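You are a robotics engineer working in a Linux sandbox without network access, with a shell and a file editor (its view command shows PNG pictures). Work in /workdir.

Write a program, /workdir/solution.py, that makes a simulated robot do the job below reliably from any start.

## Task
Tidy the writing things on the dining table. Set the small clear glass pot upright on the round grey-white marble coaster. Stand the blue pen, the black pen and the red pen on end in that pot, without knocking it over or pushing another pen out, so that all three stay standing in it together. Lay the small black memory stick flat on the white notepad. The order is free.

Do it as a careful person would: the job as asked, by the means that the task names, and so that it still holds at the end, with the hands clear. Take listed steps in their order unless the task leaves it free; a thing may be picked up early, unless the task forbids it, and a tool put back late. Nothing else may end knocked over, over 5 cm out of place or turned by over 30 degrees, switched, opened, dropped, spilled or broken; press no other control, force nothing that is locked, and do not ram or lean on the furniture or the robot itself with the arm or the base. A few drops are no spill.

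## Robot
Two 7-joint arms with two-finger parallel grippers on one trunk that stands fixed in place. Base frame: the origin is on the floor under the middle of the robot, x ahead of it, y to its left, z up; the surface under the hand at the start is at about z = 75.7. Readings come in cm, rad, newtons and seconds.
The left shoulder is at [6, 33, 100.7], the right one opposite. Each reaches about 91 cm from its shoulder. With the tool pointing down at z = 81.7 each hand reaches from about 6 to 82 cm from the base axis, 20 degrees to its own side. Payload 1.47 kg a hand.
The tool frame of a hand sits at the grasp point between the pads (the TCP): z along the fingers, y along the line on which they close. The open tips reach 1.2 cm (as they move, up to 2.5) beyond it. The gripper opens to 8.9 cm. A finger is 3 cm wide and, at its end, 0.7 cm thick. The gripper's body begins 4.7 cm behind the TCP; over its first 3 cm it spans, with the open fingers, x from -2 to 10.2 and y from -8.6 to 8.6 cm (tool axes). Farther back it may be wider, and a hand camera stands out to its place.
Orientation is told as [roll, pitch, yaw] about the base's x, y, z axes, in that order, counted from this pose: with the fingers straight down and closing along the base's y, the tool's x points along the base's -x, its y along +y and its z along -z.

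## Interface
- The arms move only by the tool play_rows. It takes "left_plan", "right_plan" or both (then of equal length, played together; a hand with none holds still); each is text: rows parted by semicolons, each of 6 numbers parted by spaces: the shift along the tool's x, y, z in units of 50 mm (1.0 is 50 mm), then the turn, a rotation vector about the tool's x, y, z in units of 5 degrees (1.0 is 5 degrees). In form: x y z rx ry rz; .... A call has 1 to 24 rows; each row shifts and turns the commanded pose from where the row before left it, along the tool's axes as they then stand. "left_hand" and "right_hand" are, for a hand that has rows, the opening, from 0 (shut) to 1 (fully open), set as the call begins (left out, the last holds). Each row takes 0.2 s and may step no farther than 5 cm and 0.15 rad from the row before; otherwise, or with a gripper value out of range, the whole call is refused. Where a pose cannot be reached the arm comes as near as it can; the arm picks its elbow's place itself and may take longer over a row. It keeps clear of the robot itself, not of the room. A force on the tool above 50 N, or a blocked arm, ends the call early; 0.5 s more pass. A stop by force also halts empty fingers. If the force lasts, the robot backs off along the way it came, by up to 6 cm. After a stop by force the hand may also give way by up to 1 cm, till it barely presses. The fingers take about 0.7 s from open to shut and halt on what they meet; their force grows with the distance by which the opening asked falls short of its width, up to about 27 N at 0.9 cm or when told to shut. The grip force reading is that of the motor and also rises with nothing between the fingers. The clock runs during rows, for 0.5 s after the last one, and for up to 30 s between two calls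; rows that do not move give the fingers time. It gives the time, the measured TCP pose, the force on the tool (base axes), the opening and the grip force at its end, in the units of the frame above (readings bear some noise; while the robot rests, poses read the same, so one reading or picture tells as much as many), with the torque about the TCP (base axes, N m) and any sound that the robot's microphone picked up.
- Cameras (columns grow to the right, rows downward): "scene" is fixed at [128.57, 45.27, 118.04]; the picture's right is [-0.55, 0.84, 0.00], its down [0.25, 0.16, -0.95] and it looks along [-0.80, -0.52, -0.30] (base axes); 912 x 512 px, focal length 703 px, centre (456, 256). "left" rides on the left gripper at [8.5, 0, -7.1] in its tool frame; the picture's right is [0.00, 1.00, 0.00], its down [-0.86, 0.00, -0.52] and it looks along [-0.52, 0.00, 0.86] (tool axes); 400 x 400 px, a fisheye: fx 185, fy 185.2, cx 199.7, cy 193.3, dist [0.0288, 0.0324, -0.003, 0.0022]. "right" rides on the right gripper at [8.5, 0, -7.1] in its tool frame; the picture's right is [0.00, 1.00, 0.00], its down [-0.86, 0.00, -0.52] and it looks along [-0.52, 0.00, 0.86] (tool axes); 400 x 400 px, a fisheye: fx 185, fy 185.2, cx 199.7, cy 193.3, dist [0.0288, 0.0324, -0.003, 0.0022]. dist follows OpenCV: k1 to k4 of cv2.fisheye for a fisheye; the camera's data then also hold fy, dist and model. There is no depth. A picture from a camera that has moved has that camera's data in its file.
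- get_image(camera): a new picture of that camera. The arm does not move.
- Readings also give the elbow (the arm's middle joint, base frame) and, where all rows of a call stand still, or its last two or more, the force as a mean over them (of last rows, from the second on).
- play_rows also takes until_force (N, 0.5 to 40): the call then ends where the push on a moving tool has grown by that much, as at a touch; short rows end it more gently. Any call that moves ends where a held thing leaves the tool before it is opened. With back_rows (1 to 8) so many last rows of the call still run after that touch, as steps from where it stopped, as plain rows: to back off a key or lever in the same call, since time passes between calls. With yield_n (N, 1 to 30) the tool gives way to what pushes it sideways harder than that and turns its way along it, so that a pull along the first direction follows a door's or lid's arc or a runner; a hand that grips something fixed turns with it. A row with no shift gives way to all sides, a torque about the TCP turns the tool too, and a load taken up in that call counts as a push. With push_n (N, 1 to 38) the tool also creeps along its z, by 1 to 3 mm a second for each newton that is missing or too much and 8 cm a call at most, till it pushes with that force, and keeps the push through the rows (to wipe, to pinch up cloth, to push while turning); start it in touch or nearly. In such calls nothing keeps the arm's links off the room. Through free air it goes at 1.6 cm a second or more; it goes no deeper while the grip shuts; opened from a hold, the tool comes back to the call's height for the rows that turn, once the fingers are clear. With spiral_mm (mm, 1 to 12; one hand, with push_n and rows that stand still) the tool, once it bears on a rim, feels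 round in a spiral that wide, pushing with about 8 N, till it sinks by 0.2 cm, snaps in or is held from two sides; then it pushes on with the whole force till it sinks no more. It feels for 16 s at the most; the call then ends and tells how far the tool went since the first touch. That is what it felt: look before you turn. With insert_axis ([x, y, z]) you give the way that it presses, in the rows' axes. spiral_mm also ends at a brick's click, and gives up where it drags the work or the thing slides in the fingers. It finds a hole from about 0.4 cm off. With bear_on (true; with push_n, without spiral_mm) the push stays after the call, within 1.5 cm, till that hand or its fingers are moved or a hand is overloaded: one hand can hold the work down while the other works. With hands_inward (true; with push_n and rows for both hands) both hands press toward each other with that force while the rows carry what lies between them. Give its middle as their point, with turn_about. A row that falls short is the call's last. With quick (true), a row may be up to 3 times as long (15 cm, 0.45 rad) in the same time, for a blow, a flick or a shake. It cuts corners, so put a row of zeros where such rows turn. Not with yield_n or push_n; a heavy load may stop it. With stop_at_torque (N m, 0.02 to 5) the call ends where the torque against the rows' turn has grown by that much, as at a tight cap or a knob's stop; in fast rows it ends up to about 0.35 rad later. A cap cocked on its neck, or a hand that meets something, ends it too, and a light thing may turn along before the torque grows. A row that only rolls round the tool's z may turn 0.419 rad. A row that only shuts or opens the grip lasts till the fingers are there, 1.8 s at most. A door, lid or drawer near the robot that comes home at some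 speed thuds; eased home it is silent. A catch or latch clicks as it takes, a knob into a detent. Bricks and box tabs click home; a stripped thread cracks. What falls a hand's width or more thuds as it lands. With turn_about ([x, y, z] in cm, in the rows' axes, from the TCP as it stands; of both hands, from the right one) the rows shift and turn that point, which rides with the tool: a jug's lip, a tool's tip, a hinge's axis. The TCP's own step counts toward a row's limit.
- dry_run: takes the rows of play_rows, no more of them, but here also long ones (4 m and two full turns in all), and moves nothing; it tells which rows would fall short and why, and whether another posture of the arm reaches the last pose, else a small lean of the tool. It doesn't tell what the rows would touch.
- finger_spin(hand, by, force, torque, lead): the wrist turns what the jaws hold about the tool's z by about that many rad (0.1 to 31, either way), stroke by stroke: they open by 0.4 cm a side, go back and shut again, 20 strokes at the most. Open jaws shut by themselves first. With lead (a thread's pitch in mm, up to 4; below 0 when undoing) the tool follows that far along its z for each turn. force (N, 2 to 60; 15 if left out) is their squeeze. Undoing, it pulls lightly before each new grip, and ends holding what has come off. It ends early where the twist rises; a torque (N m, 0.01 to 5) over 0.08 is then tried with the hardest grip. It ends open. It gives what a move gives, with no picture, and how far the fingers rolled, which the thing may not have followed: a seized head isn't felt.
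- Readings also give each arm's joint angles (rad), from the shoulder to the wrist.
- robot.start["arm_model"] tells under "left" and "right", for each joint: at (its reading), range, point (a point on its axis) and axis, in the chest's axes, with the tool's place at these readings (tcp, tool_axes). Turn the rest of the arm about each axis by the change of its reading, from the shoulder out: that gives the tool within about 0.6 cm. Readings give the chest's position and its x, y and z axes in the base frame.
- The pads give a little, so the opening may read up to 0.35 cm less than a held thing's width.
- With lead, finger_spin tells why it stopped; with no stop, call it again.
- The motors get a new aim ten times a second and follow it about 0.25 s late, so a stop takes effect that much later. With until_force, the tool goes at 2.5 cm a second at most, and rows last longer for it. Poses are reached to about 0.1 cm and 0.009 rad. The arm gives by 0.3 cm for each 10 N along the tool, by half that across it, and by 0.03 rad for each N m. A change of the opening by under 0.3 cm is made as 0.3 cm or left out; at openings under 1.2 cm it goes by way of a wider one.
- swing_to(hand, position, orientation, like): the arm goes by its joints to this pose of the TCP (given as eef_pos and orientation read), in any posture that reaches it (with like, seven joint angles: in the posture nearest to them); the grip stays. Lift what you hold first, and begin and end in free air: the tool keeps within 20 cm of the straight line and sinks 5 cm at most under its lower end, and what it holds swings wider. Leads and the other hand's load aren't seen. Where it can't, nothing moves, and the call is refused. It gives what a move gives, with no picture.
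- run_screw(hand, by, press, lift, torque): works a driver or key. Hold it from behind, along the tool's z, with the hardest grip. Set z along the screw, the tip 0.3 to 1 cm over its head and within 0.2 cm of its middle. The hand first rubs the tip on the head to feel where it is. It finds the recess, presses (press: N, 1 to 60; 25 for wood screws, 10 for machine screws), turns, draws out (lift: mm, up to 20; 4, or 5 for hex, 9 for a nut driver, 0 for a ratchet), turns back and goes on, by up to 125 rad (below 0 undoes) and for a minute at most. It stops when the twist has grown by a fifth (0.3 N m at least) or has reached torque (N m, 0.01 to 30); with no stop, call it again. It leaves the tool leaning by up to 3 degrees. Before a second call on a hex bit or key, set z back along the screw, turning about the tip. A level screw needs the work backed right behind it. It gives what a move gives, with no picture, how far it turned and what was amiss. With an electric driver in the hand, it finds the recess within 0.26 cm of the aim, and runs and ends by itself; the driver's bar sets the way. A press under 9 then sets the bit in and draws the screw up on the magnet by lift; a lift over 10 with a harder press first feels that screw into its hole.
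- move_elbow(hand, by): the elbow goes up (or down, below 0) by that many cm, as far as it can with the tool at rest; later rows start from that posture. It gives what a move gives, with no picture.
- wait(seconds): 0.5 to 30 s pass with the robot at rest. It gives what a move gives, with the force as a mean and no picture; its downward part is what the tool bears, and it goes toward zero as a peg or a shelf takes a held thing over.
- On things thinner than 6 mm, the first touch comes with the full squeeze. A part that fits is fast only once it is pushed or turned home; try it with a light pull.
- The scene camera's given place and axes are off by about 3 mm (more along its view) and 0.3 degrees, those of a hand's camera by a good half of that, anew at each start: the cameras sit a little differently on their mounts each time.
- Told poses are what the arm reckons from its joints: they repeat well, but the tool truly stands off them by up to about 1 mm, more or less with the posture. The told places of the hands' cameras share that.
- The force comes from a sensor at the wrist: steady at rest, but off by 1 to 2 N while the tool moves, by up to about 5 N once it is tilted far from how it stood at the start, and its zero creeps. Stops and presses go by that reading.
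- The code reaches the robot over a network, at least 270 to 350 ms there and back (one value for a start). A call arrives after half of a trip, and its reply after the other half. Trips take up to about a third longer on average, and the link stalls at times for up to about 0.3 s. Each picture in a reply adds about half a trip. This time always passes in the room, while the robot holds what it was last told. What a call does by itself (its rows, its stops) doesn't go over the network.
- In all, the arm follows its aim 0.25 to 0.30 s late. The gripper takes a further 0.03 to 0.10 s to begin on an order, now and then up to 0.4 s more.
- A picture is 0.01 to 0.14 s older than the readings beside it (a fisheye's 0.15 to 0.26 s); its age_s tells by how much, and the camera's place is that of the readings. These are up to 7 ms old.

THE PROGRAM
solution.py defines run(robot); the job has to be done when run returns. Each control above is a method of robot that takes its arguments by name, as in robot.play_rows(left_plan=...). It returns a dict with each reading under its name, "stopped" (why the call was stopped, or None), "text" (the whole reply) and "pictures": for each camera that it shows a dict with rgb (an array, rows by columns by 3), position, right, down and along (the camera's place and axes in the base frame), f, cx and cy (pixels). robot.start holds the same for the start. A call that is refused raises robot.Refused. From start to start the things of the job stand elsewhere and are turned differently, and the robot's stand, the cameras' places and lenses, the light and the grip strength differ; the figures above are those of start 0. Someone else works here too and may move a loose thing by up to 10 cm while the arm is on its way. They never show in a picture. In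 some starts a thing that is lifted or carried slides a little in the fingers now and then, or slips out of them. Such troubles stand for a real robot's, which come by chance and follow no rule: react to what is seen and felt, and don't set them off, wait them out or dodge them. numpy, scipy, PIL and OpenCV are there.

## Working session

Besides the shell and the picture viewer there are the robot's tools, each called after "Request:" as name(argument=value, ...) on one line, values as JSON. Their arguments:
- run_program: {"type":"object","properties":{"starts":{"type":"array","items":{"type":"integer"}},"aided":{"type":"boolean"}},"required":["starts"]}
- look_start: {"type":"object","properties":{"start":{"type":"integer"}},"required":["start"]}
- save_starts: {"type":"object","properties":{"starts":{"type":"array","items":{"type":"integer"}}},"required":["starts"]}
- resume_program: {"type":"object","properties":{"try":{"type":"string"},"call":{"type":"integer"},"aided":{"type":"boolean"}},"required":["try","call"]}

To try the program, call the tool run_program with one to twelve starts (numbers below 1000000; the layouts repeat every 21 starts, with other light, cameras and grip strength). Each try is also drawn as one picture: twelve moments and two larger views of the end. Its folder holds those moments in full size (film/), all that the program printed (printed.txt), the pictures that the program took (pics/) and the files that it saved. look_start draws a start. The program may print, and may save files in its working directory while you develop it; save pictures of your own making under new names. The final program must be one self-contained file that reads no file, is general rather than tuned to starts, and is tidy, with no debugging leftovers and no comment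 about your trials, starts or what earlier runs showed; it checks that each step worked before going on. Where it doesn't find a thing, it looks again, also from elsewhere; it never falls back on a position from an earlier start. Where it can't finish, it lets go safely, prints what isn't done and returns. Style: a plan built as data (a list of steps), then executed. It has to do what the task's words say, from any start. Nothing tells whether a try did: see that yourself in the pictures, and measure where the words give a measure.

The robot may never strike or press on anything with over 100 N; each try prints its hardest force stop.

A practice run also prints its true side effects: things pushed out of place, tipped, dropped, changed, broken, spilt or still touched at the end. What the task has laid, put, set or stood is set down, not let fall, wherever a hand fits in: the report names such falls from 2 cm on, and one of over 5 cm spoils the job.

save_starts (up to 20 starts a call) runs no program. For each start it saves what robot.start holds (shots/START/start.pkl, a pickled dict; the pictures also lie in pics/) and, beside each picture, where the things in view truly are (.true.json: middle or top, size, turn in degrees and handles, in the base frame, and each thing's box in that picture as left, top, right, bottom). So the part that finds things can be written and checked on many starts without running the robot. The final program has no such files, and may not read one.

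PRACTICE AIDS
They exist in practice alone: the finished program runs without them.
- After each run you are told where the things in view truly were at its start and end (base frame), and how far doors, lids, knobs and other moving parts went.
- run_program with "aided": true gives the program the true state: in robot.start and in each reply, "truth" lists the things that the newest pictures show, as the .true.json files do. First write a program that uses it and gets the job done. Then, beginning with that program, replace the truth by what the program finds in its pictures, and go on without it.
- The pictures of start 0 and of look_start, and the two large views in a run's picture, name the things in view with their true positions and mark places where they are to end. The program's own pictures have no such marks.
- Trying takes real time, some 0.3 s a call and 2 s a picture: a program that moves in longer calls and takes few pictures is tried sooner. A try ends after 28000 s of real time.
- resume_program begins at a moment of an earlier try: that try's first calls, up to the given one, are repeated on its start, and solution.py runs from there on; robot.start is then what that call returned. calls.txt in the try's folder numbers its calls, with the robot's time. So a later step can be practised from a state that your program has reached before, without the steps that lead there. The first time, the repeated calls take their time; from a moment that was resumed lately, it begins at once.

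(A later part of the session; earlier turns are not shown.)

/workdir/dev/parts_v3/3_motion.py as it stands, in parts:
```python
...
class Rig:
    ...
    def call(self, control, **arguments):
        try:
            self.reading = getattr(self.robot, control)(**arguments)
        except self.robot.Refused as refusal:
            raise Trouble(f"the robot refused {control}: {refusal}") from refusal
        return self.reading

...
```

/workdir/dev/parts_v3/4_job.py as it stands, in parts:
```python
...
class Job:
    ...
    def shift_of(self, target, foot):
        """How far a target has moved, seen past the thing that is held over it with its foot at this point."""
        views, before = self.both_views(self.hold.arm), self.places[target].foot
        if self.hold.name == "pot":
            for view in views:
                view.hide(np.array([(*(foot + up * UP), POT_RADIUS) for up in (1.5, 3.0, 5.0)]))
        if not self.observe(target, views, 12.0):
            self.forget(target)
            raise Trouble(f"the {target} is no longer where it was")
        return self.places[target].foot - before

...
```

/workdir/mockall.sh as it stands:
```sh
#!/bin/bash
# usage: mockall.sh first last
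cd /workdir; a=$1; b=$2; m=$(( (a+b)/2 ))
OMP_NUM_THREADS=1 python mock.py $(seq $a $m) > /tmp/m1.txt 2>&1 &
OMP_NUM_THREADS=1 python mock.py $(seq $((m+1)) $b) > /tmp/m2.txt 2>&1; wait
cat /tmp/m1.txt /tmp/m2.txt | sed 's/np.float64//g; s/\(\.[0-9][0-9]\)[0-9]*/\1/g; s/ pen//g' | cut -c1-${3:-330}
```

View /workdir/runs/039_start210005/film.png

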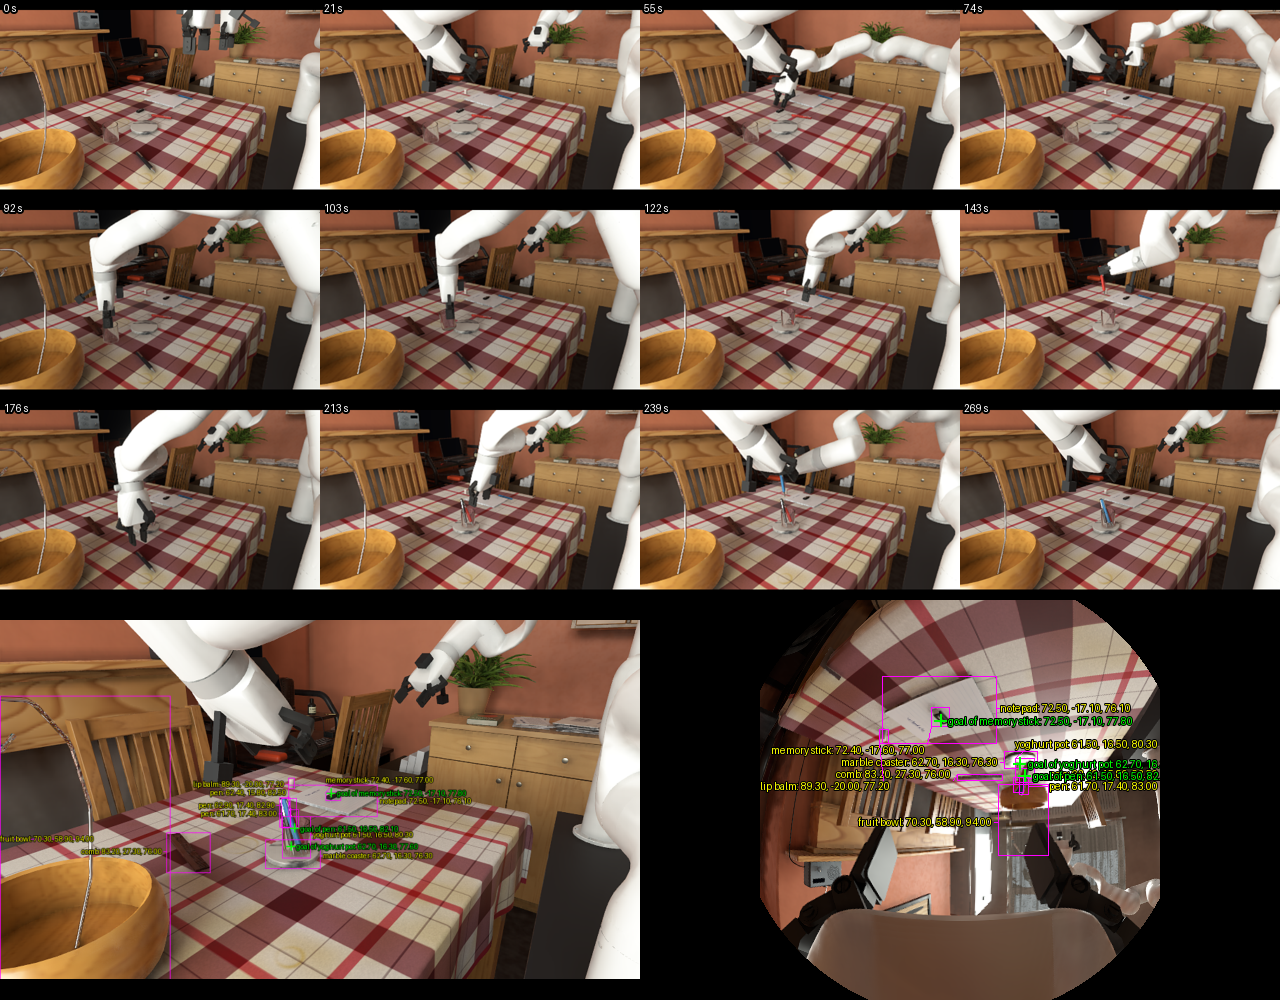

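Request:
run_program(starts=[210011,210012,210013,210014,210015,210016,210017,210018,210019,210020])

```text
start 210011: the program ran to its end; ended at 315 s after 149 calls; force stops 0; side effects: none; picture: runs/040_start210011/film.png
truly, at the start (base frame, cm): yoghurt pot middle [53.3, 33.1, 79.1], turned 121.0 degrees; marble coaster middle [60.7, 6.6, 76.3], turned -88.0 degrees; pen middle [45.2, -30.2, 76.2], turned 177.0 degrees; pen middle [45.2, 22.5, 76.2], turned 99.0 degrees; pen middle [30.6, 19.8, 76.2], turned -115.0 degrees; memory stick middle [73.4, 5.1, 76.2], turned -94.0 degrees; notepad middle [66.2, -23.1, 76.1], turned -117.0 degrees
truly, at the end (base frame, cm): yoghurt pot middle [60.7, 6.8, 80.3], turned 120.0 degrees; marble coaster middle [60.7, 6.6, 76.3], turned -88.0 degrees; pen middle [59.9, 7.5, 83.3], turned -90.0 degrees; pen middle [61.7, 6.7, 82.5], turned -173.0 degrees; pen middle [61.6, 5.7, 82.9], turned -169.0 degrees; memory stick middle [66.2, -23.9, 77.0], turned -89.0 degrees; notepad middle [66.2, -23.1, 76.1], turned -117.0 degrees; fruit bowl middle [67.3, 60.2, 94.0], turned -59.0 degrees; comb middle [80.9, 28.9, 76.0], turned -22.0 degrees; lip balm middle [88.0, -18.2, 77.2], turned -94.0 degrees
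the stick slipped out of the fingers
All done.

start 210012: the program ran to its end; ended at 280 s after 127 calls; force stops 0; side effects: none; picture: runs/040_start210012/film.png
truly, at the start (base frame, cm): yoghurt pot middle [58.4, 20.3, 79.1], turned -160.0 degrees; marble coaster middle [45.9, 11.9, 76.3], turned 2.0 degrees; pen middle [44.6, -6.3, 76.2], turned 55.0 degrees; pen middle [34.2, 21.6, 76.2], turned 97.0 degrees; pen middle [32.9, 7.8, 76.2], turned 90.0 degrees; memory stick middle [74.4, 10.2, 76.2], turned -95.0 degrees; notepad middle [61.3, -18.1, 76.1], turned -65.0 degrees
truly, at the end (base frame, cm): yoghurt pot middle [45.8, 11.9, 80.3], turned -162.0 degrees; marble coaster middle [45.9, 11.9, 76.3], turned 2.0 degrees; pen middle [46.9, 10.8, 82.9], turned -162.0 degrees; pen middle [46.5, 13.1, 82.7], turned -168.0 degrees; pen middle [46.8, 11.9, 82.5], turned -167.0 degrees; memory stick middle [61.2, -18.0, 77.0], turned -95.0 degrees; notepad middle [61.3, -18.1, 76.1], turned -65.0 degrees
All done.

start 210013: the program ran to its end; ended at 351 s after 162 calls; force stops 0; side effects: none; picture: runs/040_start210013/film.png
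truly, at the start (base frame, cm): yoghurt pot middle [54.8, 24.3, 79.1], turned -149.0 degrees; marble coaster middle [59.6, -0.9, 76.3], turned 82.0 degrees; pen middle [52.6, -23.6, 76.2], turned 88.0 degrees; pen middle [43.4, 18.1, 76.2], turned 168.0 degrees; pen middle [33.2, 7.8, 76.2], turned 26.0 degrees; memory stick middle [73.3, 0.2, 76.2], turned -95.0 degrees; notepad middle [69.4, -30.9, 76.1], turned -108.0 degrees
truly, at the end (base frame, cm): yoghurt pot middle [59.4, -0.9, 80.3], turned -144.0 degrees; marble coaster middle [59.6, -0.9, 76.3], turned 82.0 degrees; pen middle [60.4, -1.0, 82.5], turned 179.0 degrees; pen middle [60.3, 0.1, 82.7], turned 180.0 degrees; pen middle [60.2, -2.1, 82.8], turned -180.0 degrees; memory stick middle [69.3, -31.7, 77.0], turned -95.0 degrees; notepad middle [69.5, -30.9, 76.1], turned -108.0 degrees; fruit bowl middle [68.5, 55.4, 94.0], turned -60.0 degrees; lip balm middle [87.2, -23.5, 77.2], turned -95.0 degrees
the black pen slipped out of the fingers
the black pen slipped out of the fingers
All done.

start 210014: the program ran to its end; ended at 267 s after 127 calls; force stops 0; side effects: none; picture: runs/040_start210014/film.png
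truly, at the start (base frame, cm): yoghurt pot middle [60.4, 25.5, 79.1], turned -126.0 degrees; marble coaster middle [46.3, 15.8, 76.3], turned -174.0 degrees; pen middle [64.3, -26.6, 76.2], turned 37.0 degrees; pen middle [42.3, 33.5, 76.2], turned 21.0 degrees; pen middle [33.3, 7.3, 76.2], turned 45.0 degrees; memory stick middle [74.3, 7.3, 76.2], turned -92.0 degrees; notepad middle [72.7, -13.5, 76.1], turned -92.0 degrees
truly, at the end (base frame, cm): yoghurt pot middle [46.3, 15.6, 80.3], turned -125.0 degrees; marble coaster middle [46.3, 15.8, 76.3], turned -174.0 degrees; pen middle [47.7, 15.0, 82.9], turned -147.0 degrees; pen middle [46.5, 17.2, 82.8], turned -151.0 degrees; pen middle [47.2, 16.1, 82.5], turned -149.0 degrees; memory stick middle [72.8, -14.1, 77.0], turned -93.0 degrees; notepad middle [72.7, -13.4, 76.1], turned -92.0 degrees; fruit bowl middle [66.5, 62.3, 94.0], turned -57.0 degrees; comb middle [81.1, 31.4, 76.0], turned -20.0 degrees
All done.

start 210015: the program ran to its end; ended at 279 s after 130 calls; force stops 0; side effects: none; picture: runs/040_start210015/film.png
truly, at the start (base frame, cm): yoghurt pot middle [37.6, 32.8, 79.1], turned -107.0 degrees; marble coaster middle [61.2, 5.0, 76.3], turned 169.0 degrees; pen middle [52.2, -29.4, 76.2], turned 112.0 degrees; pen middle [39.8, 24.5, 76.2], turned -159.0 degrees; pen middle [29.3, 14.1, 76.2], turned -86.0 degrees; memory stick middle [73.5, 7.3, 76.2], turned -92.0 degrees; notepad middle [74.3, -16.9, 76.1], turned 86.0 degrees
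truly, at the end (base frame, cm): yoghurt pot middle [61.1, 4.6, 80.3], turned -114.0 degrees; marble coaster middle [61.2, 5.0, 76.3], turned 169.0 degrees; pen middle [61.5, 3.2, 82.9], turned 169.0 degrees; pen middle [62.1, 4.2, 82.5], turned 166.0 degrees; pen middle [62.4, 5.7, 83.0], turned 154.0 degrees; memory stick middle [74.2, -17.6, 77.0], turned -92.0 degrees; notepad middle [74.4, -16.9, 76.1], turned 86.0 degrees; comb middle [80.2, 31.3, 76.0], turned -20.0 degrees; fruit bowl middle [65.6, 62.2, 94.0], turned -57.0 degrees
All done.

start 210016: the program ran to its end; ended at 294 s after 133 calls; force stops 0; side effects: none; picture: runs/040_start210016/film.png
truly, at the start (base frame, cm): yoghurt pot middle [58.1, 25.3, 79.1], turned 55.0 degrees; marble coaster middle [60.7, -5.6, 76.3], turned -16.0 degrees; pen middle [51.8, -21.8, 76.2], turned 69.0 degrees; pen middle [39.7, 10.8, 76.2], turned -44.0 degrees; pen middle [38.1, -14.7, 76.2], turned 136.0 degrees; memory stick middle [74.1, -3.5, 76.2], turned -92.0 degrees; notepad middle [72.0, -33.4, 76.1], turned 57.0 degrees
truly, at the end (base frame, cm): yoghurt pot middle [60.1, -6.2, 80.3], turned 52.0 degrees; marble coaster middle [60.7, -5.6, 76.3], turned -16.0 degrees; pen middle [61.1, -6.5, 82.5], turned 174.0 degrees; pen middle [60.8, -7.6, 82.9], turned 175.0 degrees; pen middle [61.2, -5.2, 82.7], turned 173.0 degrees; memory stick middle [71.9, -34.2, 77.0], turned -91.0 degrees; notepad middle [72.0, -33.4, 76.1], turned 57.0 degrees; fruit bowl middle [66.7, 51.5, 94.0], turned -57.0 degrees; lip balm middle [89.2, -26.5, 77.2], turned -92.0 degrees
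All done.

start 210017: the program ran to its end; ended at 279 s after 132 calls; force stops 0; side effects: none; picture: runs/040_start210017/film.png
truly, at the start (base frame, cm): yoghurt pot middle [65.0, 29.0, 79.1], turned 58.0 degrees; marble coaster middle [62.0, 3.0, 76.3], turned 100.0 degrees; pen middle [48.7, -8.2, 76.2], turned 140.0 degrees; pen middle [45.1, 26.0, 76.2], turned 164.0 degrees; pen middle [39.4, 5.3, 76.2], turned 171.0 degrees; memory stick middle [78.0, 1.1, 76.2], turned -89.0 degrees; notepad middle [61.1, -29.9, 76.1], turned -62.0 degrees
truly, at the end (base frame, cm): yoghurt pot middle [61.9, 3.2, 80.3], turned 57.0 degrees; marble coaster middle [62.0, 3.0, 76.3], turned 100.0 degrees; pen middle [62.9, 3.5, 82.5], turned -177.0 degrees; pen middle [62.7, 4.6, 83.1], turned 2.0 degrees; pen middle [62.9, 2.2, 82.8], turned -173.0 degrees; memory stick middle [61.1, -29.9, 77.0], turned -90.0 degrees; notepad middle [61.1, -29.9, 76.1], turned -62.0 degrees; fruit bowl middle [68.0, 55.7, 94.0], turned -54.0 degrees
All done.

start 210018: the program ran to its end; ended at 339 s after 161 calls; force stops 0; side effects: none; picture: runs/040_start210018/film.png
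truly, at the start (base frame, cm): yoghurt pot middle [63.6, 26.5, 79.1], turned -8.0 degrees; marble coaster middle [42.5, -15.9, 76.3], turned -109.0 degrees; pen middle [62.5, -37.4, 76.2], turned 148.0 degrees; pen middle [44.2, 21.8, 76.2], turned -46.0 degrees; pen middle [37.4, -1.7, 76.2], turned -42.0 degrees; memory stick middle [74.4, -5.1, 76.2], turned -93.0 degrees; notepad middle [72.2, -25.9, 76.1], turned -93.0 degrees
truly, at the end (base frame, cm): yoghurt pot middle [42.6, -15.4, 80.3], turned -6.0 degrees; marble coaster middle [42.5, -15.9, 76.3], turned -109.0 degrees; pen middle [42.6, -16.8, 82.7], turned 142.0 degrees; pen middle [44.1, -14.9, 82.8], turned 142.0 degrees; pen middle [43.4, -16.0, 82.5], turned 141.0 degrees; memory stick middle [72.1, -26.5, 77.0], turned -93.0 degrees; notepad middle [72.2, -25.9, 76.1], turned -93.0 degrees; fruit bowl middle [68.1, 50.0, 94.0], turned -58.0 degrees
the right arm was stopped on its way
the red pen slipped out of the fingers
All done.

start 210019: the program ran to its end; ended at 301 s after 142 calls; force stops 0; side effects: none; picture: runs/040_start210019/film.png
truly, at the start (base frame, cm): yoghurt pot middle [53.2, 29.1, 79.1], turned -143.0 degrees; marble coaster middle [57.1, 6.8, 76.3], turned 93.0 degrees; pen middle [40.1, -14.8, 76.2], turned -139.0 degrees; pen middle [32.8, 14.9, 76.2], turned 169.0 degrees; pen middle [25.4, 4.4, 76.2], turned -10.0 degrees; memory stick middle [69.0, 4.3, 76.2], turned -89.0 degrees; notepad middle [68.5, -29.1, 76.1], turned 16.0 degrees; comb middle [74.4, 28.7, 76.0], turned -17.0 degrees
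truly, at the end (base frame, cm): yoghurt pot middle [57.7, 6.8, 80.3], turned -149.0 degrees; marble coaster middle [57.1, 6.8, 76.3], turned 93.0 degrees; pen middle [58.4, 7.9, 82.7], turned -169.0 degrees; pen middle [58.8, 6.8, 82.5], turned -168.0 degrees; pen middle [58.8, 5.7, 82.9], turned -165.0 degrees; memory stick middle [68.4, -29.7, 77.0], turned -88.0 degrees; notepad middle [68.5, -29.1, 76.1], turned 16.0 degrees; fruit bowl middle [58.2, 58.7, 94.0], turned -54.0 degrees; comb middle [74.4, 28.7, 76.0], turned -17.0 degrees; lip balm middle [85.6, -17.6, 77.2], turned -89.0 degrees
All done.

start 210020: the program ran to its end; ended at 288 s after 134 calls; force stops 0; side effects: none; picture: runs/040_start210020/film.png
truly, at the start (base frame, cm): yoghurt pot middle [56.9, 30.7, 79.1], turned 9.0 degrees; marble coaster middle [50.1, 2.9, 76.3], turned -163.0 degrees; pen middle [39.0, -8.7, 76.2], turned 168.0 degrees; pen middle [37.4, 27.0, 76.2], turned 115.0 degrees; pen middle [31.2, 11.4, 76.2], turned 29.0 degrees; memory stick middle [69.4, 2.9, 76.2], turned -90.0 degrees; notepad middle [62.0, -26.8, 76.1], turned 31.0 degrees
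truly, at the end (base frame, cm): yoghurt pot middle [49.9, 3.0, 80.3], turned 8.0 degrees; marble coaster middle [50.1, 2.9, 76.3], turned -163.0 degrees; pen middle [50.9, 3.0, 82.5], turned -179.0 degrees; pen middle [50.6, 4.3, 82.8], turned -174.0 degrees; pen middle [50.9, 1.7, 82.8], turned -175.0 degrees; memory stick middle [62.1, -27.5, 77.0], turned -90.0 degrees; notepad middle [62.0, -26.8, 76.1], turned 31.0 degrees; fruit bowl middle [59.5, 57.5, 94.0], turned -55.0 degrees; comb middle [75.3, 27.2, 76.0], turned -18.0 degrees
All done.
```

```bash
cd /workdir; for r in 039_start210002 040_start210011; do sed -n 14,40p runs/$r/calls.txt | awk '{printf "%s:%s:%s ",$1,$2,substr($4,1,4)}'; echo; ls runs/$r/pics | grep png | sed -n '9,22p' | tr '\n' ' '; ls runs/$r/pics | grep png | tail -3| tr '\n' ' '; echo; done; ls runs/040_start210011/film; python - <<'E'
import cv2,numpy as np,glob
def P(r): return sorted(glob.glob(f'/workdir/runs/{r}/pics/*.png'))
a=[f'/workdir/runs/039_start210005/pics/{n}_left.png' for n in('055','057','061','064')]
b=P('039_start210002')[10:14]; c=P('040_start210011')[10:14]; d=P('040_start210011')[-4:]
im=[]
for f in a+b+c+d:
    i=cv2.imread(f)[:310]; cv2.putText(i,f.split('/')[3][-6:]+' '+f.split('/')[-1][:-4],(4,16),0,0.55,(0,255,0),2); im.append(i)
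cv2.imwrite('/tmp/m.png',np.vstack([np.hstack(im[i:i+4]) for i in range(0,16,4)]))
E
```

```text
14:46.8:get_ 15:53.1:swin 16:57.2:swin 17:57.5:get_ 18:61.0:play 19:61.2:get_ 20:64.1:play 21:64.3:get_ 22:67.2:play 23:68.6:play 24:70.2:play 25:74.8:play 26:75.0:get_ 27:75.5:get_ 28:77.0:play 29:78.7:play 30:80.0:play 31:81.6:play 32:83.8:swin 33:85.4:play 34:85.7:get_ 35:91.7:swin 36:94.3:swin 37:94.5:get_ 38:97.5:play 39:97.8:get_ 40:99.4:play 
013_right.png 018_right.png 022_left.png 025_left.png 027_left.png 034_left.png 035_right.png 044_left.png 048_right.png 051_right.png 056_left.png 058_left.png 061_left.png 066_left.png 155_left.png 163_right.png 165_right.png 
14:44.2:get_ 15:48.1:swin 16:51.9:swin 17:52.2:get_ 18:55.9:play 19:56.2:get_ 20:59.3:play 21:59.6:get_ 22:62.7:play 23:64.2:play 24:65.8:play 25:69.4:play 26:71.1:play 27:73.0:swin 28:74.7:play 29:75.0:get_ 30:81.4:swin 31:81.8:get_ 32:85.1:play 33:85.4:get_ 34:88.4:play 35:88.7:get_ 36:92.0:play 37:93.2:play 38:94.7:play 39:96.2:play 40:98.1:play 
013_right.png 018_left.png 022_right.png 024_right.png 027_right.png 037_right.png 040_right.png 042_right.png 045_right.png 052_right.png 053_left.png 062_right.png 066_left.png 068_left.png 172_left.png 175_left.png 178_right.png 
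00_0s.png
01_21s.png
02_59s.png
03_81s.png
04_102s.png
05_125s.png
06_140s.png
07_167s.png
08_198s.png
09_237s.png
10_282s.png
11_315s.png
```

View /tmp/m.png

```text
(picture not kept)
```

```bash
cd /workdir; FUZZ=0.05 timeout 570 ./mockall.sh 0 15 400 | sed 's/ slipped out of the fingers/ slip/g; s/the robot refused/refused/g; s/ was stopped on its way/ stop/g; s/ is no longer where it was/ moved/g; s/the //g' | cut -c1-220 | head -40
```

```text
== 0 robot time 583 cpu 34 ['stick slip', 'refused play_rows: no', 'pot slip', 'right arm stop', 'pot moved', 'left arm stop', 'black is nowhere to be seen', 'All done.']
== 1 robot time 331 cpu 14 ['pot slip', 'right arm stop', 'All done.']
== 2 robot time 620 cpu 31 ['left arm stop', 'blue is nowhere to be seen', 'right arm stop', 'Not done: blue is not in pot.']
== 3 robot time 454 cpu 30 ['coaster moved', 'refused play_rows: no', 'red slip', 'All done.']
== 4 robot time 568 cpu 22 ['pot moved', 'refused play_rows: no', 'black slip', 'left arm stop', 'All done.']
== 5 robot time 462 cpu 32 ['right arm stop', 'no clear way to set stick down', 'pot moved', 'could not get hold of blue', 'left arm stop', 'All done.']
== 6 robot time 379 cpu 20 ['right arm stop', 'refused play_rows: no', 'All done.']
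== 7 robot time 487 cpu 37 ['coaster moved', 'pot slip', 'pot moved', 'red slip', 'could not get hold of red', 'right arm stop', 'Not done: red is not in pot.']
== 8 robot time 443 cpu 23 ['coaster moved', 'pot moved', 'blue slip', 'right arm stop', 'All done.']
== 9 robot time 517 cpu 27 ['right arm stop', 'left arm stop', 'pot moved', 'refused play_rows: no', 'All done.']
== 10 robot time 285 cpu 14 ['refused play_rows: no', 'coaster moved', 'All done.']
== 11 robot time 393 cpu 23 ['notepad moved', 'left arm stop', 'right arm stop', 'blue slip', 'All done.']
== 12 robot time 310 cpu 14 ['pot slip', 'refused play_rows: no', 'All done.']
== 13 robot time 513 cpu 24 ['pot moved', 'refused play_rows: no', 'right arm stop', 'blue is nowhere to be seen', 'Not done: blue is not in pot.']
== 14 robot time 872 cpu 39 ['notepad moved', 'left arm stop', 'red slip', 'blue slip', 'pot moved', 'refused play_rows: no', 'right arm stop', 'red is nowhere to be seen', 'All done.']
== 15 robot time 387 cpu 20 ['left arm stop', 'right arm stop', 'refused play_rows: no', 'pot moved', 'All done.']
```

```bash
cd /workdir; cmp solution.py runs/039_start210000/solution.py && cmp solution.py runs/040_start210020/solution.py && echo "identical to the tested file"; grep -nE "^(import|from) |truth|pickle|open\(|imwrite|sleep" solution.py; tail -14 solution.py
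```

```text
identical to the tested file
6:import math
7:from dataclasses import dataclass, replace
9:import cv2
10:import numpy as np
11:from scipy.spatial.transform import Rotation


def run(robot):
    job = Job(robot)
    attempt(job, job.survey)
    for name in ("notepad", "coaster", "pot", "stick", *PENS):
        attempt(job, job.known, name)
    undone = carry_out(job, make_plan(job))
    for arm in job.rig.arms:
        attempt(job, job.park, arm)
    for step in undone:
        print(f"Not done: the {step.thing} is not {'in' if step.target == 'pot' else 'on'} the {step.target}.")
    if not undone:
        print("All done.")
```

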